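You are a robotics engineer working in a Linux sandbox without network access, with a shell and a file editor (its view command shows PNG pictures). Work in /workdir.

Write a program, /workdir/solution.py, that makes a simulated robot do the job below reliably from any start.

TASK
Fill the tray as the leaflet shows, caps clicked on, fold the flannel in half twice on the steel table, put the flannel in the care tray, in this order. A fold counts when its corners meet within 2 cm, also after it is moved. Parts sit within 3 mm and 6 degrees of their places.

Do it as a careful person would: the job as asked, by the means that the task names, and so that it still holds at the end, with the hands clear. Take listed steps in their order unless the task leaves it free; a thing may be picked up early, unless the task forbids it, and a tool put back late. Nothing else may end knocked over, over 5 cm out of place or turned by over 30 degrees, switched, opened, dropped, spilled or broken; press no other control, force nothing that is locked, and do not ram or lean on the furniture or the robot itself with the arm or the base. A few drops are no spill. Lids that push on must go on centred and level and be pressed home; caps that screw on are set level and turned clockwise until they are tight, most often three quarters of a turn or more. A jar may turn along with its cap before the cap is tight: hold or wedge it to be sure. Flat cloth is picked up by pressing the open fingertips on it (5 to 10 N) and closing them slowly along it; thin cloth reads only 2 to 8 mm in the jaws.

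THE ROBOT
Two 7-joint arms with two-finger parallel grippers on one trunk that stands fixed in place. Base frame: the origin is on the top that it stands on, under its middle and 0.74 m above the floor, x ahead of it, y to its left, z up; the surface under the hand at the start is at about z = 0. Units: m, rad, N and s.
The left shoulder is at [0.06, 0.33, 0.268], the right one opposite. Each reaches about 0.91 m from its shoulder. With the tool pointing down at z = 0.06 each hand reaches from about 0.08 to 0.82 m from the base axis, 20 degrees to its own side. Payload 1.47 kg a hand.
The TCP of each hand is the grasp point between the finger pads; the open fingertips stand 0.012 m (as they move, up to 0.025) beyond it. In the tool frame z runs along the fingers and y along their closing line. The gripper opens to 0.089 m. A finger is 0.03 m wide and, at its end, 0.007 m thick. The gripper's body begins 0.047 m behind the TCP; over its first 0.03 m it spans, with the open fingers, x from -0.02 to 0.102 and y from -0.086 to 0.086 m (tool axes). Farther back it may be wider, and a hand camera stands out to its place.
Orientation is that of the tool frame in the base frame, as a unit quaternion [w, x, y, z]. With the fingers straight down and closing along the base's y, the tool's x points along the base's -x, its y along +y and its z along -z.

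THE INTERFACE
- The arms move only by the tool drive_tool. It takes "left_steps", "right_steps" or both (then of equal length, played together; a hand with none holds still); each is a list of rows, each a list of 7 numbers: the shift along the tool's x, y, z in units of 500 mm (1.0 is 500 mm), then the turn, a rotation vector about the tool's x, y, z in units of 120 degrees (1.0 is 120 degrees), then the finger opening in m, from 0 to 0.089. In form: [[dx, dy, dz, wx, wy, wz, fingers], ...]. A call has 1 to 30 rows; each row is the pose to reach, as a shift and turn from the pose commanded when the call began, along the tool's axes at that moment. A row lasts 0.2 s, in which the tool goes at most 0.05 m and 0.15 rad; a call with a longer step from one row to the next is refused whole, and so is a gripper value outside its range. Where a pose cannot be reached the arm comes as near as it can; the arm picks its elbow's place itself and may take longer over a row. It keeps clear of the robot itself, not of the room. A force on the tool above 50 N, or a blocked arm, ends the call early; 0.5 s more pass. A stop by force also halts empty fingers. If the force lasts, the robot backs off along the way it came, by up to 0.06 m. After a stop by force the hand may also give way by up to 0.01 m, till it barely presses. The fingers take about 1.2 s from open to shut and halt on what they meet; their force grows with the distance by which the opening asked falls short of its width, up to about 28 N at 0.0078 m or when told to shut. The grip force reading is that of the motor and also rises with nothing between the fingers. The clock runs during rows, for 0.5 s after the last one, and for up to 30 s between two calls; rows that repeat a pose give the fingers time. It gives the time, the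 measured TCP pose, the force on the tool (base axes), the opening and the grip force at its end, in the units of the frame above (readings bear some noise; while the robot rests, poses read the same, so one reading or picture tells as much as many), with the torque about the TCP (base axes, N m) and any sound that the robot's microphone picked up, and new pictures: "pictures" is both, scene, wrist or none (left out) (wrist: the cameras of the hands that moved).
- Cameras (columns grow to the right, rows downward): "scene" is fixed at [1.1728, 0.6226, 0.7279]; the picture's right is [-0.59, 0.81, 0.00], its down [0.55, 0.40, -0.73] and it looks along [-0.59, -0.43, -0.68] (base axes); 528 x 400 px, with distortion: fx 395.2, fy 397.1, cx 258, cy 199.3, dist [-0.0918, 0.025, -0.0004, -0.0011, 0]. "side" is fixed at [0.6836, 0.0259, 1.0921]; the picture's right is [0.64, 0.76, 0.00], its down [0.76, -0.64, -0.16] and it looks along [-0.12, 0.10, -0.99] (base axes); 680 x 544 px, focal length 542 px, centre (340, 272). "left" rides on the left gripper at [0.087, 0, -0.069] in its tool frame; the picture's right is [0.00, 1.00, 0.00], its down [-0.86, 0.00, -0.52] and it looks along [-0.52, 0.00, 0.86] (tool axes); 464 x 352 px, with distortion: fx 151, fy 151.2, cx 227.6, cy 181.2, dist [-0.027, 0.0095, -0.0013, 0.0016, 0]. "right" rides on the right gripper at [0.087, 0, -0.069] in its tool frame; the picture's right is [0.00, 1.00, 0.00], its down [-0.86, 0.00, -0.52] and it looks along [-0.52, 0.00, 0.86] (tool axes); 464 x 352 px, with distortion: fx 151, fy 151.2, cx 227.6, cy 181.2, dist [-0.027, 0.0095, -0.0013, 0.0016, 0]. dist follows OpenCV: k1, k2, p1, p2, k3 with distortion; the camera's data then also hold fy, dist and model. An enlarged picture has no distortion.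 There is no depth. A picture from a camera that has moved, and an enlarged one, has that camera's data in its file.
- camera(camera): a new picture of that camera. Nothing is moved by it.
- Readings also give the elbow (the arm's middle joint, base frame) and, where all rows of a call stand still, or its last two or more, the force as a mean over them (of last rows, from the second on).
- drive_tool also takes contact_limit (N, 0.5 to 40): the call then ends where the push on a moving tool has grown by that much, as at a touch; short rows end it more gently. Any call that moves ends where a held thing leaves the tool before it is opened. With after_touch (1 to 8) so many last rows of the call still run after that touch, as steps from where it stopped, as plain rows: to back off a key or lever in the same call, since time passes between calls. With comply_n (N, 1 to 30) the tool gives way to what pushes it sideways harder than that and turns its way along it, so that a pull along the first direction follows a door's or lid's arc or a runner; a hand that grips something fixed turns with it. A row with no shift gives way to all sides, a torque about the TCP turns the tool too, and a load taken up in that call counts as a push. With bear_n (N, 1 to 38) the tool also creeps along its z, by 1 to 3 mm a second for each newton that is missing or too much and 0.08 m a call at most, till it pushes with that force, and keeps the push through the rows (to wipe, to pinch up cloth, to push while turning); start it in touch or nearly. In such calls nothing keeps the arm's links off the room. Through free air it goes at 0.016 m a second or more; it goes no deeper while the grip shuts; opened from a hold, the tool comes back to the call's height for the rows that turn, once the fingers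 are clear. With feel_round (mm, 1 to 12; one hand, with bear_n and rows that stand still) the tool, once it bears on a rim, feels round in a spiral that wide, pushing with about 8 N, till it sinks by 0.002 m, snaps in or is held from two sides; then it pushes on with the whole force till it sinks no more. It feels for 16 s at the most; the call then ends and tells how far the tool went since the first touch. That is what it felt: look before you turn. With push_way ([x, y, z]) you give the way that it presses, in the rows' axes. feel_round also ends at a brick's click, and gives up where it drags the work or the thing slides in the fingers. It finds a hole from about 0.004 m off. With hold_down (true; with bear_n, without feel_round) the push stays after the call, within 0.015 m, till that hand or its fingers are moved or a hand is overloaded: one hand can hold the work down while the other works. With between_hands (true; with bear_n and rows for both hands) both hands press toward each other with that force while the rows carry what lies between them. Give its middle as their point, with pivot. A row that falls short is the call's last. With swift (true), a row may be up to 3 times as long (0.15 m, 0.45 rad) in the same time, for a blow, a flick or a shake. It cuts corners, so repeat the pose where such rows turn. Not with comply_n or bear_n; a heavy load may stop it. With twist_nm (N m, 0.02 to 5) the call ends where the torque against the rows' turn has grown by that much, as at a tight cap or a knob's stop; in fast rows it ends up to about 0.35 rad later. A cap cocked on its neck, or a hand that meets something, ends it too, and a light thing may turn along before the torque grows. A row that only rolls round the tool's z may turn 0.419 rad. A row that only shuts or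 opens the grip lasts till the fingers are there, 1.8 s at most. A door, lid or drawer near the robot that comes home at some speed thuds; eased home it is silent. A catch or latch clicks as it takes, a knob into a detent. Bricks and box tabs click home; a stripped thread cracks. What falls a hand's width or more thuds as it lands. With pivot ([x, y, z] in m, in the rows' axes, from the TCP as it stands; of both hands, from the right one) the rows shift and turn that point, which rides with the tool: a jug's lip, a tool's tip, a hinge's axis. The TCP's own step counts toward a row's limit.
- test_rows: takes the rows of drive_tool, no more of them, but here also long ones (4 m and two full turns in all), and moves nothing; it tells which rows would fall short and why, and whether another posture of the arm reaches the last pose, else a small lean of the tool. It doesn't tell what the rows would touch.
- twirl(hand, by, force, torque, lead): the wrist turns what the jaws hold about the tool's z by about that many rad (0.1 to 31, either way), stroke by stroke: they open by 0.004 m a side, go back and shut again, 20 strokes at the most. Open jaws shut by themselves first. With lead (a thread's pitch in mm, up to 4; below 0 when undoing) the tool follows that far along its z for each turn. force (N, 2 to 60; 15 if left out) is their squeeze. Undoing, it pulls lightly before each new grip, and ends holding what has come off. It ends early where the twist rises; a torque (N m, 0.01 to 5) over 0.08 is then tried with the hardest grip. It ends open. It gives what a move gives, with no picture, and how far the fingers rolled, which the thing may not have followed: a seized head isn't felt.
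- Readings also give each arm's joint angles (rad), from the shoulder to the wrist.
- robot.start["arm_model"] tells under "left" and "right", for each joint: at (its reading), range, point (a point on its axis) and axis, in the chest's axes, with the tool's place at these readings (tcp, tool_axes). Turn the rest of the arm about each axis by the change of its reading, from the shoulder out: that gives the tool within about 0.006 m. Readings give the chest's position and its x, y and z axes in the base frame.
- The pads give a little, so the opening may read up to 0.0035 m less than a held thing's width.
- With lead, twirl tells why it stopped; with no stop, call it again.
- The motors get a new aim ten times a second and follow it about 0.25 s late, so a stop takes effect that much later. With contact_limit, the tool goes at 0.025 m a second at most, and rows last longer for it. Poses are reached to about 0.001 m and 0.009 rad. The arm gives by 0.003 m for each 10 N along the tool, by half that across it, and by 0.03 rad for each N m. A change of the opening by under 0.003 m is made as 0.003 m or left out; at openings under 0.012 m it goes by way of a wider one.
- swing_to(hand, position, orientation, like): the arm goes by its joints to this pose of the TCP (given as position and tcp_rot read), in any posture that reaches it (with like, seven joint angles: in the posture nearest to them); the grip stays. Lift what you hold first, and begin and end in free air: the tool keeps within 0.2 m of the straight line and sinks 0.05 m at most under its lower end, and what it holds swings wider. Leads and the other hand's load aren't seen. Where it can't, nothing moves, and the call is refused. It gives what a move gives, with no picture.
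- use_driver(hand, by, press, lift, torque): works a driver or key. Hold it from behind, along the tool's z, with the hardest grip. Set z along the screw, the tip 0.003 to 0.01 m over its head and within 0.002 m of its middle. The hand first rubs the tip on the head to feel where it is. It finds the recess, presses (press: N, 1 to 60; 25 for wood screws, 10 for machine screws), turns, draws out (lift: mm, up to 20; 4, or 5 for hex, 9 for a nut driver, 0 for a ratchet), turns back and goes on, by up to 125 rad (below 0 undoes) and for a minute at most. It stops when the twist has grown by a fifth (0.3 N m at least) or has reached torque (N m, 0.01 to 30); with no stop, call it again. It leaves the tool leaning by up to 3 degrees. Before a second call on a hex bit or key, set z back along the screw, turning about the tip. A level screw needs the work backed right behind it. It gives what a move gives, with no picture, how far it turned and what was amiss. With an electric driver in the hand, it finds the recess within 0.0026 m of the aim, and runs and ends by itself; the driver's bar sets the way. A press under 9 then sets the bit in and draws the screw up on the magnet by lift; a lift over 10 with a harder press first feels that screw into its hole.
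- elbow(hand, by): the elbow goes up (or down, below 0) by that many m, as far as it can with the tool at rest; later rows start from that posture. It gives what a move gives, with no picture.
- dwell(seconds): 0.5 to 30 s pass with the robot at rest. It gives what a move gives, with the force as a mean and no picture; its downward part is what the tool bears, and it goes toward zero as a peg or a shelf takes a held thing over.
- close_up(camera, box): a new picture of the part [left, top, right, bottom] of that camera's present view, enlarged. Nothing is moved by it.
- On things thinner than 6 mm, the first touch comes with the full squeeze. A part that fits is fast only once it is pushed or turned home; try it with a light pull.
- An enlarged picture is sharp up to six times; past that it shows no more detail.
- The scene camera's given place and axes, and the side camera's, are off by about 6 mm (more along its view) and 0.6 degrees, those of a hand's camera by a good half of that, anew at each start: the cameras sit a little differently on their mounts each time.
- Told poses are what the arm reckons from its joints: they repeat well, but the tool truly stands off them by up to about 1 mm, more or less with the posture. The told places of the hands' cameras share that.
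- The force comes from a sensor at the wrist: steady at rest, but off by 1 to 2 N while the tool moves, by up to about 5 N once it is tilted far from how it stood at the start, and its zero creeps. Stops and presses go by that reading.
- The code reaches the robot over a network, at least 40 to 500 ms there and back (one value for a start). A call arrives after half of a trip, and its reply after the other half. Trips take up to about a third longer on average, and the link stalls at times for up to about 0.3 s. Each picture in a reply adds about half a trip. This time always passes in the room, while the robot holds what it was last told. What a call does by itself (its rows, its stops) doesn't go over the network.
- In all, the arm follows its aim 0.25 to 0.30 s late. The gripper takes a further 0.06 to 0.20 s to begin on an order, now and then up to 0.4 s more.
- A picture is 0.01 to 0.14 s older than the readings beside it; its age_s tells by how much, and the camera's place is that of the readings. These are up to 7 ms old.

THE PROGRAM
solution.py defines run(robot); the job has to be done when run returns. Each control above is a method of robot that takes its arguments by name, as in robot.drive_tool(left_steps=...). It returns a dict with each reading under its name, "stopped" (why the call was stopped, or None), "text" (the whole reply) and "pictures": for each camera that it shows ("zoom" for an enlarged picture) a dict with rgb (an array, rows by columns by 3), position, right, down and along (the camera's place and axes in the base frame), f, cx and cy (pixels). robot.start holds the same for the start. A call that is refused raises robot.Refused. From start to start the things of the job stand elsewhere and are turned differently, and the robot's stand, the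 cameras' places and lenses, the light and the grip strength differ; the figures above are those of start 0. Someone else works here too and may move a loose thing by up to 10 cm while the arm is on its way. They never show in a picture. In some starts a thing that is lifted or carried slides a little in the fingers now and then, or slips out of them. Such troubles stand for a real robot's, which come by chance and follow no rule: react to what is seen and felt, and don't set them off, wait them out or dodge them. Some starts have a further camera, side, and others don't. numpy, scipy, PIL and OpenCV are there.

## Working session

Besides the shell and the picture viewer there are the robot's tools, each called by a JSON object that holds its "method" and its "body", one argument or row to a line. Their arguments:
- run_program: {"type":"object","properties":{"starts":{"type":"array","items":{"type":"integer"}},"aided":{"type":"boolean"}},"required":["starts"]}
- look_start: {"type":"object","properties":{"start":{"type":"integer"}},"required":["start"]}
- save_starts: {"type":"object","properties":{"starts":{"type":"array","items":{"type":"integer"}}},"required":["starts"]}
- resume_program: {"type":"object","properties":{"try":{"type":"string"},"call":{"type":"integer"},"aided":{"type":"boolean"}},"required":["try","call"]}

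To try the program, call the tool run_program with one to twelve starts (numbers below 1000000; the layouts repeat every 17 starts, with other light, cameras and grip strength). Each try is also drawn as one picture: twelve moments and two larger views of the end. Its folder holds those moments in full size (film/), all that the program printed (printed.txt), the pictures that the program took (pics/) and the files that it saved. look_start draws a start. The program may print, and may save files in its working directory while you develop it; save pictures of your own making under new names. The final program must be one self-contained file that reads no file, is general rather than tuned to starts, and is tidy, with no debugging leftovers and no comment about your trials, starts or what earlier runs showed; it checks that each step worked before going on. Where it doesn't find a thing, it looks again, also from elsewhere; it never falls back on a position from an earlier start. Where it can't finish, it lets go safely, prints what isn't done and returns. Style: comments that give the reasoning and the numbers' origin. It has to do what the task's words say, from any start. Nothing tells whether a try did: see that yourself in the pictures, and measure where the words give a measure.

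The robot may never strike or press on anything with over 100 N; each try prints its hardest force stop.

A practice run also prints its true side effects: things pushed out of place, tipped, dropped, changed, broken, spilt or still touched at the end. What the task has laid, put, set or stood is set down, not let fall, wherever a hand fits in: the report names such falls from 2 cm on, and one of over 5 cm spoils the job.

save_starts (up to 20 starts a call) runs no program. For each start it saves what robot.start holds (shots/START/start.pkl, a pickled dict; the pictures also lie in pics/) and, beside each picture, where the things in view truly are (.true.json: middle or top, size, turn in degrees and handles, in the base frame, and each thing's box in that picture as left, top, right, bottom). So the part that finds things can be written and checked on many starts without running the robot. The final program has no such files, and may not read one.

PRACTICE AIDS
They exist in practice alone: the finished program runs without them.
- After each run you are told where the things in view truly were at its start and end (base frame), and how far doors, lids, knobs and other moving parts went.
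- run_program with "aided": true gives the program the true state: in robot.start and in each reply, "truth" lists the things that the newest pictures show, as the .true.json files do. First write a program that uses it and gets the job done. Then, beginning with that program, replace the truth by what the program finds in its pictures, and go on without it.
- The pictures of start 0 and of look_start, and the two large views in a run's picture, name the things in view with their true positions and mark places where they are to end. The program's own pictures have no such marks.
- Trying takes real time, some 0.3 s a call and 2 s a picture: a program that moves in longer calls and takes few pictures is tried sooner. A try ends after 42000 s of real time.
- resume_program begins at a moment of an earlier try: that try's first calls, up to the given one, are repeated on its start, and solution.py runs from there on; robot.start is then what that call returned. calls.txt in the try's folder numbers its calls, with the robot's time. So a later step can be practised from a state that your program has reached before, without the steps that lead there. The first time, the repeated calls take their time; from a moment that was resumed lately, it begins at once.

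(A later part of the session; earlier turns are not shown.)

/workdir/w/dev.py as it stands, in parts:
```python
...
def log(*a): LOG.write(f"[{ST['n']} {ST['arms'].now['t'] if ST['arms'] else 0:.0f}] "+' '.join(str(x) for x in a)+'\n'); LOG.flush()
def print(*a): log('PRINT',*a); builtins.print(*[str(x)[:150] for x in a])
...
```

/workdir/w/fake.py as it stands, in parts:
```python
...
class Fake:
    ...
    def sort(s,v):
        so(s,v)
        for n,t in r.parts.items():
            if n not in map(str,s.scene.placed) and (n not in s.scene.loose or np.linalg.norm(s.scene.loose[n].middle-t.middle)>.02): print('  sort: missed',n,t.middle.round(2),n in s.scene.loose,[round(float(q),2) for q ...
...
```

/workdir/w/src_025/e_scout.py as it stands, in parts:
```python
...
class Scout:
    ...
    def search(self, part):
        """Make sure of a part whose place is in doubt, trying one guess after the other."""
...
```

```bash
cd /workdir/w; cat > opt.py <<'E'
import re,glob,sys,numpy as np
from scipy.spatial.distance import pdist
np.set_printoptions(linewidth=200,precision=1,suppress=True)
A=[];B=[]
for run in sys.argv[1:]:
  for f in sorted(glob.glob(f'/workdir/runs/{run}*/log.txt')):
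    L=open(f).read().splitlines()
    r=[(l,np.array(eval(re.search(r'STACK (\[\[.*\]\])',l).group(1)))) for l in L if ' RES ' in l and 'STACK' in l]
    for (l0,a),(l1,b) in zip(r,r[1:]):
        if 'second_fold' in l0 and 'stow' in l1:
            A.append(a);B.append(b); print(f.split('start')[1][:3],'out',a[:,0],b[:,0],'side',a[:,1],b[:,1], pdist(np.r_[[[0,0]],b[:,:2]]).max().round(), pdist(np.r_[[[0,0,0]],b]).max().round())
B=np.array(B,float);A=np.array(A,float)
print('mean',B.mean(0).T.ravel(),'sd',B.std(0).T.ravel())
for dx in (0,2,4,6):
    print(dx,[(dy,)+tuple(np.round(np.sort([pdist(np.r_[[[0,0]],b[:,:2]+np.array([[0,0],[dx,dy],[dx,dy]])]).max() for b in B])[[len(B)//2,-3,-2,-1]]).astype(int).tolist()) for dy in (0,-2,-4,-6)])
E
python3 opt.py 025; python3 opt.py 023 019 | tail -22
```

```text
867 out [ -8  -6 -14] [ -7 -11 -16] side [-8 -6  0] [-4  1  7] 17.0 37.0
868 out [-2 -4 -7] [ -2  -3 -11] side [ 2  6 -6] [ 9 15  7] 15.0 28.0
869 out [-1  3  0] [ 0  2 -7] side [ 1 -6 -3] [ 2 -3  3] 11.0 23.0
870 out [ -8  -9 -10] [ -8 -11 -14] side [6 8 6] [12 15 16] 21.0 32.0
872 out [-4  0 -7] [-3 -2 -8] side [-8 -8 -4] [-7 -9 -1] 10.0 26.0
873 out [1 7 2] [ 0  5 -8] side [-1 -1 -1] [ 0 -2  3] 14.0 20.0
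875 out [ -6  -1 -13] [ -4   1 -10] side [-9 -8 -5] [-2 -2  1] 11.0 24.0
877 out [ 1  4 -4] [ 3  1 -6] side [ 1 -1 -1] [0 0 1] 9.0 18.0
878 out [ 0 -1 -7] [ 6  4 -5] side [-3 -1  1] [-1  5  9] 15.0 23.0
880 out [-3  4 -3] [ -7   0 -12] side [ 6  4 -3] [11  9  8] 14.0 24.0
882 out [ -1   4 -10] [ 6 13 -3] side [-3  0  6] [ 0  9 18] 20.0 26.0
883 out [-6  6  3] [-3  7  4] side [ 0 -4 -8] [ 4  0 -1] 11.0 23.0
mean [-1.6  0.5 -8.   2.   3.2  5.9  6.2 12.7 22.3] sd [4.6 6.6 5.1 5.7 7.2 6.  3.1 4.3 4.1]
0 [(0, 14, 17, 20, 21), (-2, 13, 17, 18, 20), (-4, 13, 16, 18, 18), (-6, 14, 16, 17, 18)]
2 [(0, 13, 16, 19, 20), (-2, 13, 15, 18, 18), (-4, 13, 14, 17, 18), (-6, 14, 16, 16, 18)]
4 [(0, 14, 15, 19, 19), (-2, 13, 15, 17, 18), (-4, 13, 16, 16, 18), (-6, 14, 15, 17, 18)]
6 [(0, 13, 16, 18, 21), (-2, 13, 16, 17, 20), (-4, 14, 14, 18, 20), (-6, 14, 16, 19, 19)]
851 out [-1 -4 -5] [-3 -4 -4] side [-15 -19  -2] [-15 -20  -3] 20.0 24.0
854 out [-10   0   2] [-10   1   3] side [-2 -4 -2] [11 -1 -1] 18.0 30.0
856 out [-5  1 -5] [10 11  0] side [11  6  8] [6 2 6] 12.0 24.0
857 out [ -8 -10  -4] [-1 -1  6] side [-8 -3 -2] [-10  -7 -14] 15.0 28.0
859 out [-2 12 10] [-4  9  9] side [ 2 -4 -6] [12  2  2] 16.0 31.0
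860 out [-6 10 -7] [ -9   4 -10] side [ 4 -3 -6] [  5 -10 -14] 20.0 26.0
861 out [-4  3 -8] [ 4 11 -3] side [ 1 -3 -6] [ 4 -7 -8] 14.0 22.0
862 out [-8  4  6] [-5  4  7] side [ 5 -1 -5] [  5  -9 -14] 22.0 27.0
864 out [-5 13  6] [ 5 24 21] side [-1  1 -1] [-1 -2 -5] 24.0 32.0
681 out [-1  4 -9] [ -5  -2 -19] side [ 4 -4 -4] [9 1 5] 20.0 34.0
682 out [-4  8  2] [ 3 13  4] side [ 4  1 -6] [ 8  3 -2] 13.0 20.0
683 out [-7  1 -3] [ 6 16  9] side [ 6  1 -4] [ 3 -5 -2] 17.0 23.0
685 out [ -4   1 -11] [ 7 12 -4] side [1 2 1] [-1  1  2] 16.0 27.0
688 out [-9  3  6] [-1 10 14] side [-1 -3 -2] [-3 -3 -4] 15.0 19.0
690 out [ -6  -6 -20] [ -4  -3 -18] side [11  9  8] [13  7 10] 21.0 29.0
693 out [-3  3 -8] [ -5   0 -13] side [ 0 -6 -6] [ 2 -4 -2] 13.0 23.0
696 out [-1  4 -8] [ 9 13  0] side [-1 -4 -1] [ -7 -15 -13] 20.0 30.0
mean [-0.4  6.1 -0.9  1.8 -4.1 -3.5  8.3 13.1 23.4] sd [ 5.9  8.1 11.1  7.8  6.5  6.9  5.4  6.2  6.2]
0 [(0, 18, 21, 22, 24), (-2, 19, 22, 24, 24), (-4, 19, 24, 25, 26), (-6, 21, 25, 26, 28)]
2 [(0, 18, 21, 24, 26), (-2, 18, 23, 25, 26), (-4, 20, 24, 27, 27), (-6, 21, 26, 27, 29)]
4 [(0, 19, 23, 25, 28), (-2, 19, 24, 26, 28), (-4, 21, 25, 28, 29), (-6, 22, 27, 29, 30)]
6 [(0, 20, 24, 26, 30), (-2, 21, 25, 28, 30), (-4, 22, 27, 29, 31), (-6, 23, 28, 31, 31)]
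```

```bash
cd /workdir/w; cat src/a_head.py src/b_arms.py src/c_view.py
```

```text
"""Fill the care tray, cap the bottles, fold the flannel twice and lay it in the tray.

The leaflet shows each bottle in the socket that is ringed in its colour, and then
each cap on the bottle of its colour.  The left hand does that work and its camera
does the looking; the right hand joins in for the flannel.

A pose is [x, y, z, yaw, pitch, roll, opening].  Yaw is the heading of the hand's
camera side, and a positive pitch leans the fingers toward that side.  In a pose
that is asked for, KEEP leaves a value as it is.  Units are m, rad and N.
"""
from contextlib import suppress
from dataclasses import dataclass, field, replace
from functools import cached_property
from itertools import permutations

import cv2
import numpy as np
from scipy.ndimage import gaussian_filter, label, maximum_filter
from scipy.optimize import least_squares
from scipy.spatial import cKDTree
from scipy.spatial.distance import cdist
from scipy.spatial.transform import Rotation

rad = np.radians
KEEP = np.nan
UP = np.array([0.0, 0.0, 1.0])
FLAT = np.eye(3)[:2]
SQUARE = np.array([[-1.0, -1], [1, -1], [1, 1], [-1, 1]])

# The robot, from its description.
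HANDS = ("left", "right")
SHOULDER = {"left": np.array([0.06, 0.33, 0.268]), "right": np.array([0.06, -0.33, 0.268])}
CAMERA_AT = np.array([0.087, 0.0, -0.069])
CAMERA_AXES = np.array([[0, 1, 0], [-0.8557, 0, -0.5174], [-0.5174, 0, 0.8557]])
WIDE = 0.089

# The tray, measured in its own frame: x runs along the row of sockets.
TRAY_HALF = np.array([0.125, 0.1375])
DECK_Z = 0.035  # with the rings on it
FLOOR_Z = 0.004
SEAT_Z = 0.012  # the bottom of a socket
ROW_Y = -0.109
BAY_Y = 0.0275
BAY_HALF = np.array([0.12, 0.105])
SOCKET_X = {"orange": -0.0940, "blue": -0.0483, "white": -0.0005, "yellow": 0.0513, "red": 0.0970}
RING_EDGES = (0.0008, 0.0041)  # a ring's inner and outer edge, beyond its bottle's radius

# The parts, measured in close pictures: a bottle's radius, height, neck radius and
# shoulder height, and its cap's radius and height.
SIZES = {
    "orange": (0.015, 0.084, 0.009, 0.066, 0.015, 0.026),
    "blue": (0.013, 0.072, 0.007, 0.056, 0.013, 0.024),
    "white": (0.019, 0.052, 0.016, 0.044, 0.020, 0.016),
    "yellow": (0.017, 0.066, 0.013, 0.056, 0.017, 0.018),
    "red": (0.011, 0.076, 0.008, 0.064, 0.012, 0.020),
}

# Hue (middle, half width, in degrees) and least saturation of each colour.
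HUES = {
    "red": (2, 12, 0.35),
    "orange": (24, 10, 0.40),
    "yellow": (50, 15, 0.40),
    "green": (115, 40, 0.14),
    "blue": (222, 16, 0.38),
}


class Trouble(Exception):
    """A step did not work."""


class Slip(Trouble):
    """What was held has left the fingers."""


class Refusal(Trouble):
    """The robot would not take a call, and nothing moved."""


def unit(vector):
    return vector / np.maximum(np.linalg.norm(vector, axis=-1, keepdims=True), 1e-12)


def way(angle):
    return np.stack([np.cos(angle), np.sin(angle)], -1)


def heading(vector):
    return np.arctan2(vector[1], vector[0])


def across(vector):
    """The vector turned a quarter to the left."""
    return np.stack([-vector[..., 1], vector[..., 0]], -1)


def nearest_turn(angle, near, period=2 * np.pi):
    """The angle, plus the multiple of period that brings it closest to near."""
    return near + (angle - near + period / 2) % period - period / 2


def at_height(points, z):
    points = np.asarray(points, float)[..., :2]
    return np.concatenate([points, np.broadcast_to(z, points.shape[:-1])[..., None]], -1)


def grid(*axes):
    return np.stack(np.meshgrid(*axes, indexing="ij"), -1).reshape(-1, len(axes))


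def span(reach, step):
    count = int(round(reach / step))
    return np.arange(-count, count + 1) * step


def largest_patch(mask, size):
    """The largest patch of a mask, without what is thinner than this many cells."""
    patches, _ = label(cv2.morphologyEx(mask.astype(np.uint8), cv2.MORPH_OPEN, np.ones((size, size), np.uint8)))
    return patches == 1 + np.bincount(patches.ravel(), minlength=2)[1:].argmax()


def best(options):
    """Of (score, thing) pairs, the pair with the highest score."""
    return max(options, key=lambda option: option[0])


def tool_axes(yaw, pitch=0.0, roll=0.0):
    down = Rotation.from_euler("z", yaw).as_matrix() * [1, -1, -1]
    return down @ Rotation.from_euler("YX", [pitch, roll]).as_matrix()


def azimuth(hand, point):
    return heading(np.asarray(point)[:2] - SHOULDER[hand][:2])


def tip_length(opening):
    """How far the fingertips stand beyond the TCP; they swing forward as they shut."""
    return np.interp(opening, [0, 0.03, 0.05, 0.07, WIDE], [0.025, 0.0248, 0.0227, 0.0185, 0.012])


# ---------------------------------------------------------------- moving


class Arms:
    """The robot's controls, with poses in the base frame and the newest readings."""

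    def __init__(self, robot):
        self.robot = robot
        self.now = dict(robot.start)
        self.heard = []
        self.opening = {hand: min(WIDE, robot.start[hand + "_width"]) for hand in HANDS}

    def call(self, control, **arguments):
        try:
            reply = getattr(self.robot, control)(**arguments)
        except self.robot.Refused as refusal:
            raise Refusal(refusal) from None
        self.now.update(reply)
        self.heard += reply.get("heard", "").replace(",", " ").split()
        return reply

    def position(self, hand):
        return np.array(self.now[hand + "_position"], float)

    def axes(self, hand):
        return Rotation.from_quat(np.roll(self.now[hand + "_tcp_rot"], -1)).as_matrix()

    def joints(self, hand):
        return np.array(self.now[hand + "_joint angles"], float)

    def width(self, hand):
        return self.now[hand + "_width"]

    def pose(self, hand):
        """The present pose, with the yaw unwound as the last joint has it."""
        axes, position = self.axes(hand), self.position(hand)
        wound = azimuth(hand, position) + self.joints(hand)[6] * (1 if hand == "left" else -1)
        yaw = nearest_turn(np.arctan2(axes[0, 1], -axes[1, 1]), wound)
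        pitch, roll, _ = Rotation.from_matrix(tool_axes(yaw).T @ axes).as_euler("YXZ")
        return np.array([*position, yaw, pitch, roll, self.opening[hand]])

    def rows(self, paths, step):
        """Each hand's list of poses, cut into rows along straight lines and in step."""
        rows = {hand: [self.pose(hand)] for hand in paths}
        for goals in zip(*paths.values()):
            legs = [np.nan_to_num(np.array(goal, float) - rows[hand][-1]) for hand, goal in zip(paths, goals)]
            need = max(max(np.linalg.norm(leg[:3]) / step, np.abs(leg[3:6]).sum() / 0.14) for leg in legs)
            count = max(1, int(np.ceil(need)))
            for hand, leg in zip(paths, legs):
                rows[hand] += list(rows[hand][-1] + np.outer(np.arange(1, count + 1) / count, leg))
        return {hand: np.array(poses[1:]) for hand, poses in rows.items()}

    def move(self, paths, step=0.045, **options):
        """Take each hand through its poses.  Only a contact_limit may end that early."""
        rows = self.rows(paths, step)
        while True:
            # A call has 30 rows at most, and its turn must stay under half a circle.
            count = min(30, *(np.sum(np.cumprod(np.abs(poses[:, 3] - self.pose(hand)[3]) < 2.7))
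                              for hand, poses in rows.items()))
            steps = {hand + "_steps": self.steps(hand, poses[:count]) for hand, poses in rows.items()}
            aims = {hand: poses[count - 1] for hand, poses in rows.items()}
            reply = self.call("drive_tool", **steps, **options)
            for hand, poses in rows.items():
                self.opening[hand] = aims[hand][6]
                rows[hand] = poses[count:]
            if reply["stopped"] and "contact_limit" not in options:
                raise (Slip if "left the tool" in reply["stopped"] else Trouble)(reply["stopped"])
            if "out of reach" in reply["text"] and not self.arrived(aims):
                raise Trouble("the arm does not get there")
            if reply["stopped"] or not len(rows[hand]):
                return reply

    def arrived(self, aims):
        return all(np.linalg.norm(self.position(hand) - pose[:3]) < 0.004
                   and np.trace(self.axes(hand).T @ tool_axes(*pose[3:6])) > 1 + 2 * np.cos(0.04) for hand, pose in aims.items())

    def steps(self, hand, poses):
        """Poses as the rows of drive_tool: shifts in 0.5 m and turns in 120 degrees."""
        position, axes = self.position(hand), self.axes(hand)
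        return [np.r_[(pose[:3] - position) @ axes / 0.5,
                      Rotation.from_matrix(axes.T @ tool_axes(*pose[3:6])).as_rotvec() / rad(120),
                      np.clip(pose[6], 0, WIDE)].tolist() for pose in poses]

    def to(self, hand, xy=(KEEP, KEEP), z=KEEP, yaw=KEEP, pitch=KEEP, roll=KEEP, opening=KEEP, **options):
        return self.move({hand: [[*xy[:2], z, yaw, pitch, roll, opening]]}, **options)

    def fingers(self, hands, opening):
        for hand in hands:
            self.opening[hand] = opening
        return self.call("drive_tool", **{hand + "_steps": [[0, 0, 0, 0, 0, 0, opening]] for hand in hands})

    def links(self, hand, joints):
        """The TCP, the tool's axes and each joint's point and axis, by the robot's arm model."""
        model = self.robot.start["arm_model"][hand]
        turn, shift = np.eye(3), np.array(self.robot.start["chest position"], float)
        points, axes = np.array(model["point"]), unit(np.array(model["axis"]))
        for i, angle in enumerate(joints - model["at"]):
            own = turn @ cv2.Rodrigues(axes[i] * angle)[0]
            shift = shift + (turn - own) @ points[i]
            turn = own
            points[i], axes[i] = turn @ points[i] + shift, turn @ axes[i]
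        return turn @ model["tcp"] + shift, turn @ np.array(model["tool_axes"]).T, points, axes

    def solve(self, hand, joints, pose, free=slice(None), rounds=2):
        """The joint angles for a pose, by the least change of the free joints."""
        joints = np.array(joints)
        for _ in range(rounds):
            position, turned, points, axes = self.links(hand, joints)
            miss = np.r_[pose[:3] - position, cv2.Rodrigues(tool_axes(*pose[3:6]) @ turned.T)[0].ravel()]
            rates = np.c_[np.cross(axes, position - points), axes][free].T
            change = rates.T @ np.linalg.solve(rates @ rates.T + 1e-4 * np.eye(6), miss)
            joints[free] += change / max(1.0, np.abs(change).max() / 0.4)
        return joints

    def foresee(self, hand, joints, path):
        """The joint angles along a path: the robot, too, changes its joints as little as it can."""
        course = [joints]
        for pose in self.rows({hand: path}, 0.045)[hand]:
            course.append(self.solve(hand, course[-1], pose))
        return course

    def twisted(self, hand, pose, twist):
        """Joint angles for a pose, elbow up, with the upper arm twisted by this much."""
        toward, side = azimuth(hand, pose), 1 if hand == "left" else -1
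        joints = np.array([-side * toward, 0.3, 0, 1.8, 0, 1.0, side * (pose[3] - toward)])
        for share in (0, 0.5, 1):
            joints[2] = share * twist
            joints = self.solve(hand, joints, pose, [0, 1, 3, 4, 5, 6], 8)
        return joints

    def swing(self, hand, joints):
        """Change to this posture with the tool where it is; tells whether the robot did."""
        try:
            reply = self.call("swing_to", hand=hand, position=self.now[hand + "_position"],
                              orientation=self.now[hand + "_tcp_rot"], like=joints.tolist())
        except Refusal:
            return False
        if reply["stopped"]:
            raise Trouble(reply["stopped"])
        return True


# ---------------------------------------------------------------- pictures


class View:
    """A hand camera's picture with its geometry.

    tool is the TCP, the tool's axes and the opening when it was taken; mount is the
    shift and the turn (tool axes) by which the camera truly sits off its told place.
    """

    def __init__(self, picture, tool, mount):
        self.picture, self.tool = picture, tool
        self.rgb = np.asarray(picture["rgb"], np.float32)
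        self.size = np.array(self.rgb.shape[1::-1])
        self.focal = np.array([picture["f"], picture.get("fy", picture["f"])])
        self.centre = np.array([picture["cx"], picture["cy"]])
        self.gradients = {}
        self.set_mount(mount)

    def set_mount(self, mount):
        axes = self.tool[1]
        turn = Rotation.from_rotvec(axes @ mount[3:]).as_matrix()
        self.eye = self.picture["position"] + axes @ mount[:3]
        self.frame = turn @ np.array([self.picture[name] for name in ("right", "down", "along")]).T

    def project(self, points):
        seen = (points - self.eye) @ self.frame
        flat = seen[..., :2] / np.maximum(seen[..., 2:], 1e-3)
        if self.picture.get("dist") is not None:
            k1, k2, p1, p2, _ = self.picture["dist"]
            square = np.sum(flat ** 2, -1, keepdims=True)
            flat = flat * (1 + k1 * square + k2 * square ** 2 + 2 * (flat @ [p2, p1])[..., None]) + square * [p2, p1]
        return flat * self.focal + self.centre

    def pixel(self, point):
        """The size of one pixel at this point."""
        return max((point - self.eye) @ self.frame[:, 2], 0.03) / self.focal[0]

    def sample(self, image, points):
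        """The image's values where these points show, and zero outside it."""
        where = self.project(points).astype(np.float32)
        rows = where.reshape(-1, where.shape[-2], 2)
        parts = [cv2.remap(image, rows[i:i + 30000], None, cv2.INTER_LINEAR) for i in range(0, len(rows), 30000)]
        return np.concatenate(parts).reshape(where.shape[:-1] + image.shape[2:])

    def shows(self, points):
        """Which points are in the picture and not behind the gripper."""
        where = self.project(points)
        position, axes, opening = self.tool
        eye, rays = (self.eye - position) @ axes, (points - self.eye) @ axes
        # The gripper's body cuts off the view 65 degrees from the fingers' way.
        free = np.all((where > 2) & (where < self.size - 3), -1) & (rays[..., 2] > -0.47 * rays[..., 0])
        for side in (-0.016, 0.0, 0.016):
            share = (side - eye[0]) / np.minimum(rays[..., 0], -1e-6)
            out = np.abs(eye[1] + share * rays[..., 1]) - opening / 2
            back = tip_length(opening) + 0.002 - eye[2] - share * rays[..., 2]
            free &= (share > 1) | (back < 0) | (out < -0.0015) | (out > 0.012 + 0.7 * back)
        return free

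    @cached_property
    def hsv(self):
        return cv2.split(cv2.cvtColor(cv2.GaussianBlur(self.rgb, (0, 0), 0.7) / 255, cv2.COLOR_RGB2HSV))

    @cached_property
    def colours(self):
        """For each colour, how well each pixel fits it, from 0 to 1."""
        hue, saturation, value = self.hsv
        lit = np.clip((value - 0.05) / 0.05, 0, 1)
        maps = {}
        for name, (middle, half, least) in HUES.items():
            off = np.abs((hue - middle + 180) % 360 - 180)
            maps[name] = np.clip((half - off) / 4 + 0.5, 0, 1) * np.clip((saturation / least - 1) * 3 + 0.5, 0, 1) * lit
        # Warm light tints white, and the steel is a darker white.
        maps["white"] = np.clip((0.4 - saturation) / 0.1, 0, 1) * value
        return maps

    @cached_property
    def tones(self):
        """Two mixes of the colours' logarithms: how teal a pixel is, and how much greener than blue."""
        red, green, blue = cv2.split(np.log(cv2.GaussianBlur(self.rgb, (0, 0), 0.7) + 8))
        # This one is the same all over the steel, in warm light and in cool shade.
        teal = green - 0.65 * red - 0.35 * blue
        return teal - np.median(np.append(teal[np.abs(teal) < 0.12], 0)), green - blue

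    def cloth(self, tray_tone):
        """How well each pixel fits the flannel, from 0 to 1."""
        # The flannel is 0.45 teal and its sheen 0.12.  The tray is 0.22 teal, but 0.21 greener than the flannel.
        teal, greener = self.tones[0], self.tones[1] - tray_tone
        return np.clip(teal / 0.2, 0, 1) * (greener < np.interp(teal, [0.27, 0.4], [-0.11, 0])) * (greener > -0.5)

    def edges(self, blur):
        """The colour gradient's outer product (xx, xy, yy); roots even out light and shade."""
        if blur not in self.gradients:
            soft = cv2.GaussianBlur(np.sqrt(self.rgb / 255), (0, 0), blur)
            dx, dy = (cv2.Sobel(soft, cv2.CV_32F, *order, scale=blur / 3.2) for order in ((1, 0), (0, 1)))
            self.gradients[blur] = np.dstack([(a * b).sum(2) for a, b in ((dx, dx), (dx, dy), (dy, dy))])
        return self.gradients[blur]

    def match(self, outline, moves=0.0, leeway=0.0):
        """How well each point of an outline (points, tangents), so moved, lies on an edge: 0 to 1."""
        points, tangents = outline
        x, y = unit(self.project(points + 1e-3 * tangents) - self.project(points)).astype(np.float32).T
        # The outlines themselves are true to about 0.5 mm.
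        edges = self.edges(max(1, round(0.7 * max(leeway, 0.0005) / self.pixel(points.mean(0)))))
        xx, xy, yy = np.moveaxis(self.sample(edges, points + moves), -1, 0)
        along = np.maximum(x * x * xx + 2 * x * y * xy + y * y * yy, 0)
        over = np.sqrt(np.maximum(xx + yy - along, 0))
        # An edge of 0.15 counts half, so one bright edge cannot outweigh many faint ones.
        return np.maximum(over - np.sqrt(along), 0) / (over + 0.15)


def circle(centre, radius, axis=UP):
    """Points 2 mm apart on a circle, and its tangents there."""
    first = unit(np.cross(axis, [0.6, 0.8, 0] if abs(axis[2]) > 0.5 else UP))
    angles = np.linspace(0, 2 * np.pi, int(np.pi * radius / 0.001) + 1)[1:]
    spokes = way(angles) @ np.array([first, np.cross(axis, first)])
    return centre + radius * spokes, np.cross(axis, spokes)


def line(start, end, step=0.002):
    """Points along a line, and its direction at each."""
    points = np.linspace(start, end, int(np.linalg.norm(end - start) / step) + 2)[1:-1]
    return points, unit(end - start) + 0 * points


def polygon(corners, step):
    return joined([line(a, b, step) for a, b in zip(corners, np.roll(corners, -1, 0))])


def joined(outlines):
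    return tuple(np.concatenate(arrays) for arrays in zip(*outlines))


def hidden(points, eye, screens):
    """Which points have one of the screens (things that can tell what they hold) before them."""
    rays = points[:, None] + unit(eye - points)[:, None] * np.geomspace(0.001, 0.12, 30)[:, None]
    return np.any([np.zeros(len(points), bool), *(screen.holds(rays).any(1) for screen in screens)], 0)


def sight(view, outline, screens=()):
    """A view with the part of an outline that it shows."""
    seen = view.shows(outline[0])
    seen[seen] = ~hidden(outline[0][seen], view.eye, screens)
    return view, (outline[0][seen], outline[1][seen])


def fit(sights, reach, shifts=FLAT, turns=(), pivot=0.0, lever=1.0, finest=0.0):
    """Lay outlines on the edges in their views, from coarse to fine.

    They move together along the shifts and round the turns (axes through the pivot), by
    about reach; a turn counts as the way it makes at the lever.  Gives the shift, the
    turn as a rotation vector, and the match of every point.
    """
    sights = [(view, outline) for view, outline in sights if len(outline[0])]
    if not sights:
        return np.zeros(3), np.zeros(3), np.zeros(1)
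    fields = [np.array([shift + 0 * points for shift in shifts]
                       + [np.cross(axis, points - pivot) / lever for axis in turns]) for _, (points, _) in sights]
    pixel = min(view.pixel(points.mean(0)) for view, (points, _) in sights)
    best = np.zeros(len(shifts) + len(turns))
    step = max(reach / {2: 12, 3: 6}.get(len(best), 2), min(pixel, reach / 2), finest)
    while True:
        trials = best + grid(*[span(reach, step)] * len(best))
        matches = np.hstack([view.match(outline, np.tensordot(trials, field, 1), step)
                             for (view, outline), field in zip(sights, fields)])
        index = matches.sum(1).argmax()
        best = trials[index]
        if step <= max(0.3 * pixel, finest):
            turn = best[len(shifts):] @ np.reshape(turns, (-1, 3)) / lever
            return best[:len(shifts)] @ np.array(shifts), turn, matches[index]
        reach, step = step, step / 2


class Eyes:
    """The left hand's camera."""

    def __init__(self, arms):
        self.arms = arms
        self.mount = np.zeros(6)

    def view(self, picture):
        arms = self.arms
        return View(picture, (arms.position("left"), arms.axes("left"), arms.width("left")), self.mount)

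    def whole(self):
        return self.view(self.arms.call("camera", camera="left")["pictures"]["left"])

    def enlarged(self, box):
        box = np.round(box).astype(int).tolist()
        return self.view(self.arms.call("close_up", camera="left", box=box)["pictures"]["zoom"])

    def expected(self):
        """The geometry of a picture taken now, without taking one."""
        position, axes = self.arms.position("left"), self.arms.axes("left")
        right, down, along = CAMERA_AXES @ axes.T
        return self.view(dict(self.arms.robot.start["pictures"]["left"], position=position + axes @ CAMERA_AT,
                              right=right, down=down, along=along))

    def close(self, points, margin):
        """An enlarged picture that holds these points, with a margin round them."""
        view, points = self.expected(), np.atleast_2d(points)
        where = view.project(np.concatenate([points + margin * side for side in np.r_[view.frame.T, -view.frame.T]]))
        low, high = np.clip(where.min(0), 0, view.size), np.clip(where.max(0), 0, view.size)
        # More than six times shows no more detail.
        half = np.clip(np.max((high - low) / view.size), 1 / 6, 1) * view.size / 2
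        middle = np.clip((low + high) / 2, half, view.size - half)
        return self.enlarged(np.r_[middle - half, middle + half])
```

```bash
cd /workdir/w; cat src/d_things.py src/d_tscene.py src/e_pilot.py
```

```text
# ---------------------------------------------------------------- the things on the table


@dataclass(frozen=True, eq=False)
class Part:
    """A bottle or a cap.  base is the middle of the end that is meant to be down."""
    colour: str
    kind: str
    base: np.ndarray = field(default_factory=lambda: np.zeros(3))
    axis: np.ndarray = field(default_factory=lambda: UP)

    def __str__(self):
        return f"{self.colour} {self.kind}"

    @property
    def radius(self):
        return SIZES[self.colour][0 if self.kind == "bottle" else 4]

    @property
    def height(self):
        return SIZES[self.colour][1 if self.kind == "bottle" else 5]

    @property
    def top(self):
        return self.base + self.height * self.axis

    @property
    def middle(self):
        return self.base + self.height / 2 * self.axis

    @property
    def upright(self):
        return self.axis[2] > np.cos(rad(20))

    @property
    def steady(self):
        """Only what is squat stays upside down."""
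        return self.axis[2] > -0.7 or self.rims[-1, 0] > self.height / 4

    @cached_property
    def rims(self):
        """Radius and height of each circle that shows as an edge, from the base up."""
        r, high, (neck, shoulder) = self.radius, self.height, SIZES[self.colour][2:4]
        if self.kind == "cap":
            return np.array([(neck + 0.0006, 0), (r, 0.0014), (r - 0.0002, high - 0.0002)])
        band = [] if self.colour == "white" else [(r, shoulder - 0.0266), (r, shoulder - 0.0066)]
        return np.array([(r, 0.001), *band, (r, shoulder - 0.0008), (neck, shoulder - 0.0003),
                         (neck, high - 0.0014), (neck - 0.0012, high - 0.0002)])

    def own(self, points):
        """How far the points lie out from its axis, and up along it."""
        along = (points - self.base) @ self.axis
        return np.linalg.norm(points - self.base - along[..., None] * self.axis, axis=-1), along

    def holds(self, points):
        out, along = self.own(points)
        return out < np.interp(along + 0.0002, self.rims[:, 1], self.rims[:, 0], 0, 0) - 0.0003

    def distance(self, points):
        out, along = self.own(points)
        return np.maximum(out - self.radius, np.abs(along - self.height / 2) - self.height / 2)

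    def overlaps(self, other):
        core = np.linspace(self.base, self.top, 7)[1:-1]
        return other.distance(core).min() < 0.004

    def sight(self, view, screens=()):
        """Its rims and side lines that show in a view, past itself and the screens."""
        lines = [circle(self.base + z * self.axis, r, self.axis) for r, z in self.rims]
        toward = np.cross(self.axis, np.cross(view.eye - self.base, self.axis))
        for (r, low), (upper, high) in zip(self.rims, self.rims[1:]):
            grazing = r / max(np.linalg.norm(toward), 1e-6)
            if abs(r - upper) < 0.0005 and grazing < 1:
                for side in (-1, 1):
                    spoke = grazing * unit(toward) + side * np.sqrt(1 - grazing ** 2) * np.cross(self.axis, unit(toward))
                    lines.append(line(*(self.base + r * spoke + z * self.axis for z in (low, high))))
        return sight(view, joined(lines), [self, *screens])

    def moved(self, shift, turn=np.zeros(3)):
        axis = Rotation.from_rotvec(turn).apply(self.axis)
        return replace(self, base=self.middle + shift - self.height / 2 * axis, axis=axis)

    def flipped(self):
        return replace(self, base=self.top, axis=-self.axis)

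    def fitted(self, views, reach, screens=(), shifts=FLAT, turns=(), finest=0.0):
        """The match of every outline point, and itself as laid on the edges in these views."""
        shift, turn, match = fit([self.sight(view, screens) for view in views], reach, shifts, turns,
                                 self.middle, max(self.height / 2, 0.02), finest)
        return match, self.moved(shift, turn)

    def slid(self, view, reach, screens, axes):
        """The mean match, and itself as it is seen to have slid and tipped between pads with these axes."""
        options = []
        for tilt in span(rad(24), rad(4)):
            _, guess = self.moved(0, tilt * axes[:, 1]).fitted([view], reach, screens, axes.T[::2])
            match, guess = guess.fitted([view], 0.001, screens, axes.T)
            # One view tells tilt and depth poorly, so a big change has to match clearly better.
            trust = 1 - 0.3 * abs(tilt) - np.linalg.norm(guess.middle - self.middle) / 0.1
            options.append((trust * match.mean(), match.mean(), guess))
        return best(options)[1:]

    def tint(self, views, screens=()):
        """How much of what should show in its colour does."""
        r, (neck, shoulder) = self.radius, SIZES[self.colour][2:4]
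        bands = ([(r, 0.008), (r, 0.02), ((r + neck) / 2, shoulder)] if self.kind == "bottle"
                 else [(r, self.height / 2), (0.6 * r, self.height)])
        skin = joined([circle(self.base + z * self.axis, radius, self.axis) for radius, z in bands])
        shown = [sight(view, skin, [self, *screens])[1][0] for view in views]
        values = [view.sample(view.colours[self.colour], points) for view, points in zip(views, shown) if len(points)]
        return np.concatenate(values).mean() if values else 0.0


@dataclass
class Frame:
    """A place on the table with a heading."""
    xy: np.ndarray
    yaw: float

    def to_base(self, points):
        points = np.array(points, float)
        points[..., :2] = self.xy + points[..., :1] * way(self.yaw) + points[..., 1:2] * across(way(self.yaw))
        return points

    def to_own(self, points):
        points = np.array(points, float)
        points[..., :2] = (points[..., :2] - self.xy) @ np.array([way(self.yaw), across(way(self.yaw))]).T
        return points

    def fitted(self, sights, reach, lever, finest=0.0):
        """The mean match, and itself as shifted and turned till the outlines lie on the edges."""
        shift, turn, match = fit(sights, reach, FLAT, [UP], at_height(self.xy, 0), lever, finest)
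        return match.mean(), replace(self, xy=self.xy + shift[:2], yaw=self.yaw + turn[2])


class Tray(Frame):
    def socket(self, colour, z=DECK_Z):
        return self.to_base([SOCKET_X[colour], ROW_Y, z])

    def ring(self, colour):
        return joined([circle(self.socket(colour), SIZES[colour][0] + edge) for edge in RING_EDGES])

    def outline(self):
        rims = [polygon(self.to_base(at_height(corners, DECK_Z)), 0.008)
                for corners in (SQUARE * TRAY_HALF, SQUARE * BAY_HALF + [0, BAY_Y])]
        return joined(rims + [tuple(array[::3] for array in self.ring(colour)) for colour in SOCKET_X])

    def distance(self, points):
        """The gap to its walls, or four times the gap to what is level, which may come closer."""
        own = self.to_own(points)
        outside = np.maximum(np.max(np.abs(own[..., :2]) - TRAY_HALF, -1), 4 * (own[..., 2] - DECK_Z))
        in_bay = np.minimum(np.min(BAY_HALF - np.abs(own[..., :2] - [0, BAY_Y]), -1), 4 * (own[..., 2] - FLOOR_Z))
        return np.maximum(outside, in_bay)

    def holds(self, points):
        return self.distance(points) < -0.0003


class Leaflet(Frame):
    """An A3 board that leans back on a prop; its frame is at the middle of its foot."""
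    HALF, LENGTH = 0.21, 0.297
    SLOPE = unit(np.array([0, 0.134, 0.265]))

    def face(self, x, up):
        return self.to_base(np.multiply.outer(x, [1, 0, 0]) + np.multiply.outer(up, self.SLOPE))

    def outline(self, step):
        return polygon(self.face(SQUARE[:, 0] * self.HALF, (SQUARE[:, 1] > 0) * self.LENGTH), step)

    def distance(self, points):
        own = self.to_own(points)
        nearest = self.face(np.clip(own[..., 0], -self.HALF, self.HALF), np.clip(own @ self.SLOPE, 0, self.LENGTH))
        return np.linalg.norm(points - nearest, axis=-1)


def hand_points(opening):
    """Points on the underside of the gripper and its camera, in the tool frame."""
    tip, inner = tip_length(opening), opening / 2
    # A finger is 0.007 thick at its end and thickens in two steps toward its knuckle.
    finger = np.concatenate([grid(span(0.016, 0.008), np.linspace(inner, inner + thick, 3), [z])
                             for z, thick in ((tip, 0.008), (tip - 0.012, 0.016), (tip - 0.04, 0.03))])
    return np.concatenate([finger, finger * [1, -1, 1],
                           grid(span(0.02, 0.02), span(0.086, 0.0143), [-0.047]),
                           grid(np.linspace(0.06, 0.105, 4), span(0.025, 0.0125), [-0.047]),
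                           grid(np.linspace(-0.045, 0.06, 6), span(0.075, 0.025), [-0.077, -0.15]),
                           grid(span(0.045, 0.045), span(0.045, 0.045), [-0.11, -0.19, -0.23, -0.27])])


def reachable(hand, position, axes, bend=0.35):
    """Whether the arm has this pose with its elbow well bent, and its wrist by this much at least."""
    # The wrist bends 0.247 behind the TCP and 0.076 aside; the links to it are 0.298 and 0.351 long.
    wrist = position - 0.247 * axes[:, 2] - SHOULDER[hand]
    wrist -= 0.076 * unit(wrist - (wrist @ axes[:, 2]) * axes[:, 2])
    length = np.linalg.norm(wrist)
    if not 0.135 < length < 0.625:
        return False
    # The forearm's axis lies 0.22 rad steeper than its link.
    slope = np.arcsin(wrist[2] / length) - np.arccos((length ** 2 + 0.351 ** 2 - 0.298 ** 2) / (0.702 * length)) - 0.22
    forearm = np.append(np.cos(slope) * unit(wrist[:2]), np.sin(slope))
    return forearm @ axes[:, 2] < np.cos(bend)


# ---------------------------------------------------------------- finding the things

CELL = 0.004
AREA = np.stack(np.meshgrid(np.arange(-0.1, 1.1, CELL), np.arange(-0.45, 0.9, CELL), indexing="ij"), -1)


def overhead(views, image, points):
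    """For each point, the mean of an image (a function of the view) over the views that show it."""
    shown = np.array([view.shows(points) for view in views])
    values = np.array([view.sample(image(view), points) for view in views])
    return (values * shown).sum(0) / np.maximum(shown.sum(0), 1)


def contrast(view, image, more, less, limit):
    """By how much the image is higher at some points than at their partners, counted up to a limit."""
    rise = np.clip(view.sample(image, more) - view.sample(image, less), -limit, limit)
    return np.mean(rise * view.shows(more) * view.shows(less), -1)


class Heap(cKDTree):
    """The cells of the table that the flannel covers."""

    def distance(self, points):
        """The gap to it; it lies up to 0.06 high."""
        return np.maximum(self.query(points[..., :2], distance_upper_bound=0.1)[0] - CELL, points[..., 2] - 0.06)

    def holds(self, points):
        return (self.distance(points) < 0) & (points[..., 2] < 0.033)


class Scene:
    """What is known of the things on the table."""

    def __init__(self):
        self.table = self.tray = self.leaflet = self.heap = None
        self.tray_tone = None  # the tray's colour in this light, which sets it off from the flannel
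        self.loose = {}  # by name, the parts that were found and are still to be placed
        self.placed = []  # the parts in the tray

    def seat(self, part):
        """The part as it is to stand in the tray."""
        shoulder = SIZES[part.colour][3] if part.kind == "cap" else 0
        return replace(part, base=self.tray.socket(part.colour, SEAT_Z + shoulder), axis=UP)

    def others(self, *parts):
        everything = [*self.loose.values(), *map(self.seat, self.placed)]
        return [other for other in everything if str(other) not in map(str, parts)]

    def room(self, points, others, mind_cloth=True):
        """The least gap between these points and the things; level tops may come four times as close."""
        gaps = [4 * points[:, 2], self.tray.distance(points), self.leaflet.distance(points) - 0.02]
        gaps += [other.distance(points) for other in others]
        if mind_cloth:
            gaps.append(self.heap.distance(points))
        return np.min(gaps)

    def ground(self, xy):
        """The height of what a thing would lie on here."""
        low, high = self.tray.distance(np.array([[*xy, 0.0], [*xy, 0.02]]))
        return DECK_Z if high < 0 else FLOOR_Z if low < 0 else 0.0

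    def find_table(self, views):
        """The table's free edge, about 45 degrees to the robot's right; the floor is yellower than the steel."""
        options = []
        warmths = [np.log((view.rgb[..., 0] + 3) / (view.rgb[..., 2] + 3)) for view in views]
        for yaw in rad(45) + span(rad(15), rad(0.5)):
            edges = np.outer(span(0.2, 0.002) - 0.4, across(way(yaw)))
            inner, outer = (Frame(np.zeros(2), yaw).to_base(grid(np.arange(0, 0.9, 0.01), [side], [0]))
                            + at_height(edges, 0)[:, None] for side in (0.006, -0.006))
            scores = sum(contrast(view, warmth, outer, inner, 0.2) for view, warmth in zip(views, warmths))
            options.append((scores.max(), Frame(edges[scores.argmax()], yaw)))
        self.table = best(options)[1]

    def find_leaflet(self, views):
        """The leaflet is brighter than what lies round it, all along its outline."""
        places = grid(np.arange(0.1, 0.7, 0.015), np.arange(0.1, 0.8, 0.015), [0])
        options = []
        for yaw in self.table.yaw + span(rad(45), rad(3)):
            points, tangents = Leaflet(np.zeros(2), yaw).outline(0.04)
            inward = np.cross(np.cross(tangents[0], tangents[-1]), -tangents)
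            inner, outer = (points + places[:, None] + depth * inward for depth in (0.011, -0.014))
            scores = sum(contrast(view, np.log(view.hsv[2] + 0.02), inner, outer, 0.4) for view in views)
            options.append((scores.max(), Leaflet(places[scores.argmax(), :2], yaw)))
        board = best(options)[1]
        match, self.leaflet = board.fitted([sight(view, board.outline(0.01)) for view in views], 0.02, 0.2)
        return match > 0.3

    def find_tray(self, views):
        """The tray is a green square with no green round it; its outline tells which way it faces."""
        green = overhead(views, lambda view: view.colours["green"], at_height(AREA, DECK_Z / 2)).astype(np.float32)
        cells = grid(span(0.22, CELL), span(0.22, CELL))
        options = []
        for yaw in rad(np.arange(0, 90, 3)):
            out = np.abs(Frame(np.zeros(2), yaw).to_own(cells)).max(1).reshape(int(len(cells) ** 0.5), -1)
            scores = cv2.filter2D(green, -1, np.select([out < 0.128, out < 0.155], [1.0, -1.5]))
            options.append((scores.max(), Tray(AREA.reshape(-1, 2)[scores.argmax()], yaw)))
        square = best(options)[1]
        trays = [replace(square, yaw=square.yaw + rad(turn)) for turn in (0, 90, 180, 270)]
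        match, tray = best(tray.fitted([sight(view, tray.outline()) for view in views], 0.03, 0.15) for tray in trays)
        if match > 0.22:
            self.tray = tray
        return match > 0.22

    def find_cloth(self, views):
        if self.tray_tone is None:
            floor = self.tray.to_base(grid(span(0.08, 0.01), span(0.08, 0.01), [FLOOR_Z]))
            self.tray_tone = np.median(overhead(views, lambda view: view.tones[1], floor))
        teal = largest_patch(overhead(views, lambda view: view.cloth(self.tray_tone), at_height(AREA, 0.02)) > 0.4, 5)
        self.heap = Heap(AREA[teal])

    def spots(self, part, views):
        """The likeliest places for a part: blobs of its colour on the table, clear of the leaflet."""
        colour = overhead(views, lambda view: view.colours[part.colour], at_height(AREA, min(part.height / 2, 0.02)))
        blobs = gaussian_filter(colour, 0.008 / CELL) - gaussian_filter(colour, 0.025 / CELL)
        x, y = np.moveaxis(self.leaflet.to_own(AREA), -1, 0)
        # The table is 0.75 deep, and ends 1.05 beyond the mast.
        free = ((np.abs(x) > Leaflet.HALF) | (y < 0)) & (np.abs(self.table.to_own(AREA) - [0.52, 0.36]) < [0.5, 0.36]).all(-1)
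        free &= np.abs(np.linalg.norm(AREA - SHOULDER["left"][:2], axis=-1) - 0.52) < 0.34
        peaks = free & (blobs == maximum_filter(blobs, 5)) & (blobs > 0.01)
        return AREA[peaks][np.argsort(-blobs[peaks])[:16 if part.colour == "white" else 5]]

    def guesses(self, part, views, axes):
        """(sureness, part) for each way that it might stand or lie at its likely places."""
        options = []
        for xy in self.spots(part, views):
            # Only what has fallen can be in the tray without having been placed.
            if len(axes) == 1 and self.ground(xy):
                continue
            for axis in axes:
                middle = at_height(xy, self.ground(xy) + (part.height / 2 if axis[2] else part.radius))
                guess = replace(part, axis=axis, base=middle - part.height / 2 * axis)
                if not guess.steady:
                    continue
                match, guess = guess.fitted(views, 0.018, finest=0.002)
                # A few outline points match by chance, so 40 misses are counted in.
                sureness = match.sum() / (len(match) + 40)
                options.append((sureness * min(1.0, guess.tint(views) / 0.45) if sureness > 0.1 else 0.0, guess))
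        return options

    def assign(self, options, least, shunned):
        """Take the surest guesses first, for the parts not yet found, where nothing else is."""
        for sureness, guess in sorted(options, key=lambda option: -option[0]):
            taken = self.others() + [wrong for wrong in shunned if str(wrong) == str(guess)]
            if sureness > least and str(guess) not in map(str, self.others()) and not any(map(guess.overlaps, taken)):
                self.loose[str(guess)] = guess

# ---------------------------------------------------------------- getting about

TRAVEL_Z = 0.145  # the fingertips clear the tallest capped bottle by 2 cm
SWING_Z = 0.21  # a change of posture may dip the tool by 5 cm
# Where each hand is out of the other's way, and the right one out of the pictures.
ASIDE = {"left": np.array([0.58, 0.32, 0.33, rad(-30), 0, 0, WIDE]), "right": np.array([0.3, -0.56, 0.3, rad(20), 0, 0, 0.06])}
TWISTS = (-0.8, -0.4, 0.0, 0.4, 0.8)
# Balls (x, y, z, radius) that fill out the mast between the arms, and a hand in its tool frame.
MAST = np.r_[[[0, 0, 0.03, 0.05], [0, 0, 0.07, 0.045]], np.linspace([-0.01, 0, 0.11, 0.025], [-0.13, 0, 0.6, 0.025], 15)]
HAND_BALLS = np.concatenate([grid([0], [-0.04, 0.04], [0], [0.025]), grid([0], [-0.05, 0, 0.05], [-0.07, -0.12], [0.038]),
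                             grid([0.075], [0], [-0.075], [0.035]), grid([0], [0], [-0.17, -0.22], [0.048])])


class Pilot:
    """Takes a hand from place to place over the things, and minds its elbow.

    The upper arm's twist creeps with every trip of the hand.  Left alone, the
    elbow would end up in the leaflet or down on the table.
    """

    def __init__(self, arms, scene):
        self.arms, self.scene = arms, scene

    def strain(self, hand, course):
        """How awkward a run of joint angles is: 0 is easy, 1 is worth a change of posture."""
        course = np.array(course)
        strain = 4 * max(0, np.abs(course[:, 2]).max() - 0.9) + 4 * max(0, np.abs(course[:, 6]).max() - 2.85)
        strain += 4 * max(0, np.abs(course[:, 4]).max() - 1.3)
        gap = 0.03
        for joints in course[::2]:
            _, _, points, axes = self.arms.links(hand, joints)
            upper = np.outer([0, 0.2, 0.4, 0.7, 1], points[2] - SHOULDER[hand]) + SHOULDER[hand]
            # The links are 0.047 in radius; the first third of the upper arm runs 0.062 aside.
            body = np.concatenate([upper, upper[:3] - 0.062 * axes[1], np.linspace(points[3], points[4], 4)])
            gap = min(gap, body[:, 2].min() - 0.16)
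            if self.scene.leaflet:
                gap = min(gap, self.scene.leaflet.distance(body).min() - 0.047)
        return strain + (0.03 - gap) / 0.005

    def ease(self, hand, path):
        """Take the posture, here in free air, in which the path ahead is easiest."""
        arms = self.arms
        now = self.strain(hand, arms.foresee(hand, arms.joints(hand), path))
        if now < 1:
            return
        postures = [arms.twisted(hand, arms.pose(hand), twist) for twist in TWISTS]
        strains = [self.strain(hand, arms.foresee(hand, joints, path)) + 0.2 * abs(joints[2]) for joints in postures]
        for index in np.argsort(strains):
            if strains[index] > now - 0.6:
                return
            if arms.position(hand)[2] < SWING_Z - 0.01:
                arms.to(hand, z=SWING_Z)
            if arms.swing(hand, arms.twisted(hand, arms.pose(hand), TWISTS[index])):
                return

    def balls(self, hand, pose):
        """Middles and radii of balls that fill out the hand, the wrist, the forearm and the shoulder at a pose."""
        _, _, points, _ = self.arms.links(hand, self.arms.twisted(hand, pose, 0.0))
        middles = np.concatenate([pose[:3] + HAND_BALLS[:, :3] @ tool_axes(*pose[3:6]).T,
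                                  np.linspace(points[3], points[4], 6), points[5:],
                                  at_height([SHOULDER[hand]] * 4, [0.04, 0.12, 0.2, 0.28])])
        return np.c_[middles, np.r_[HAND_BALLS[:, 3], [0.05] * 8, [0.07] * 4]]

    def apart(self, poses):
        """The least gap between the two arms, and from them to the mast, at a pose for each hand."""
        left, right = (self.balls(hand, np.array(poses[hand])) for hand in HANDS)
        return min((cdist(some[:, :3], others[:, :3]) - some[:, 3:] - others[:, 3]).min()
                   for some, others in ((left, right), (left, MAST), (right, MAST)))

    def route(self, hand, pose, over):
        """Up to a height, across and down to the pose."""
        start, goal, shoulder = self.arms.pose(hand), np.array(pose, float), SHOULDER[hand][:2]
        clear = np.r_[start[:2], max(start[2], min(over, TRAVEL_Z)), start[3:]]
        start[2] = max(start[2], over, goal[2])
        goal[2] = max(over, goal[2])
        path = [start, goal]
        # Turned round with a steep pitch, the wrist would go through straight.
        if max(abs(start[4]), abs(goal[4])) > rad(35):
            path[1:1] = [np.r_[end[:4], 0, end[5:]] for end in path]
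        # Close by its shoulder the arm would fold up, so the way bends round that.
        middle = (start[:2] + goal[:2]) / 2 - shoulder
        if np.linalg.norm(middle) < 0.22:
            path.insert(len(path) // 2, np.r_[shoulder + 0.25 * unit(middle), (start + goal)[2:4] / 2, 0, 0, KEEP])
        for point in path:
            # A stretched arm can only be higher if it is drawn in.
            while np.linalg.norm(point[:2] - shoulder) > 0.55 and not reachable(hand, point[:3], tool_axes(*point[3:6])):
                point[:2] -= 0.01 * unit(point[:2] - shoulder)
        return [clear, *path, pose]

    def travel(self, hand, pose, over=TRAVEL_Z, then=(), step=0.045):
        """Go to a pose over the things; then is the path that is meant to follow."""
        self.ease(hand, self.route(hand, pose, over) + list(then))
        self.arms.move({hand: self.route(hand, pose, over)}, step)
```

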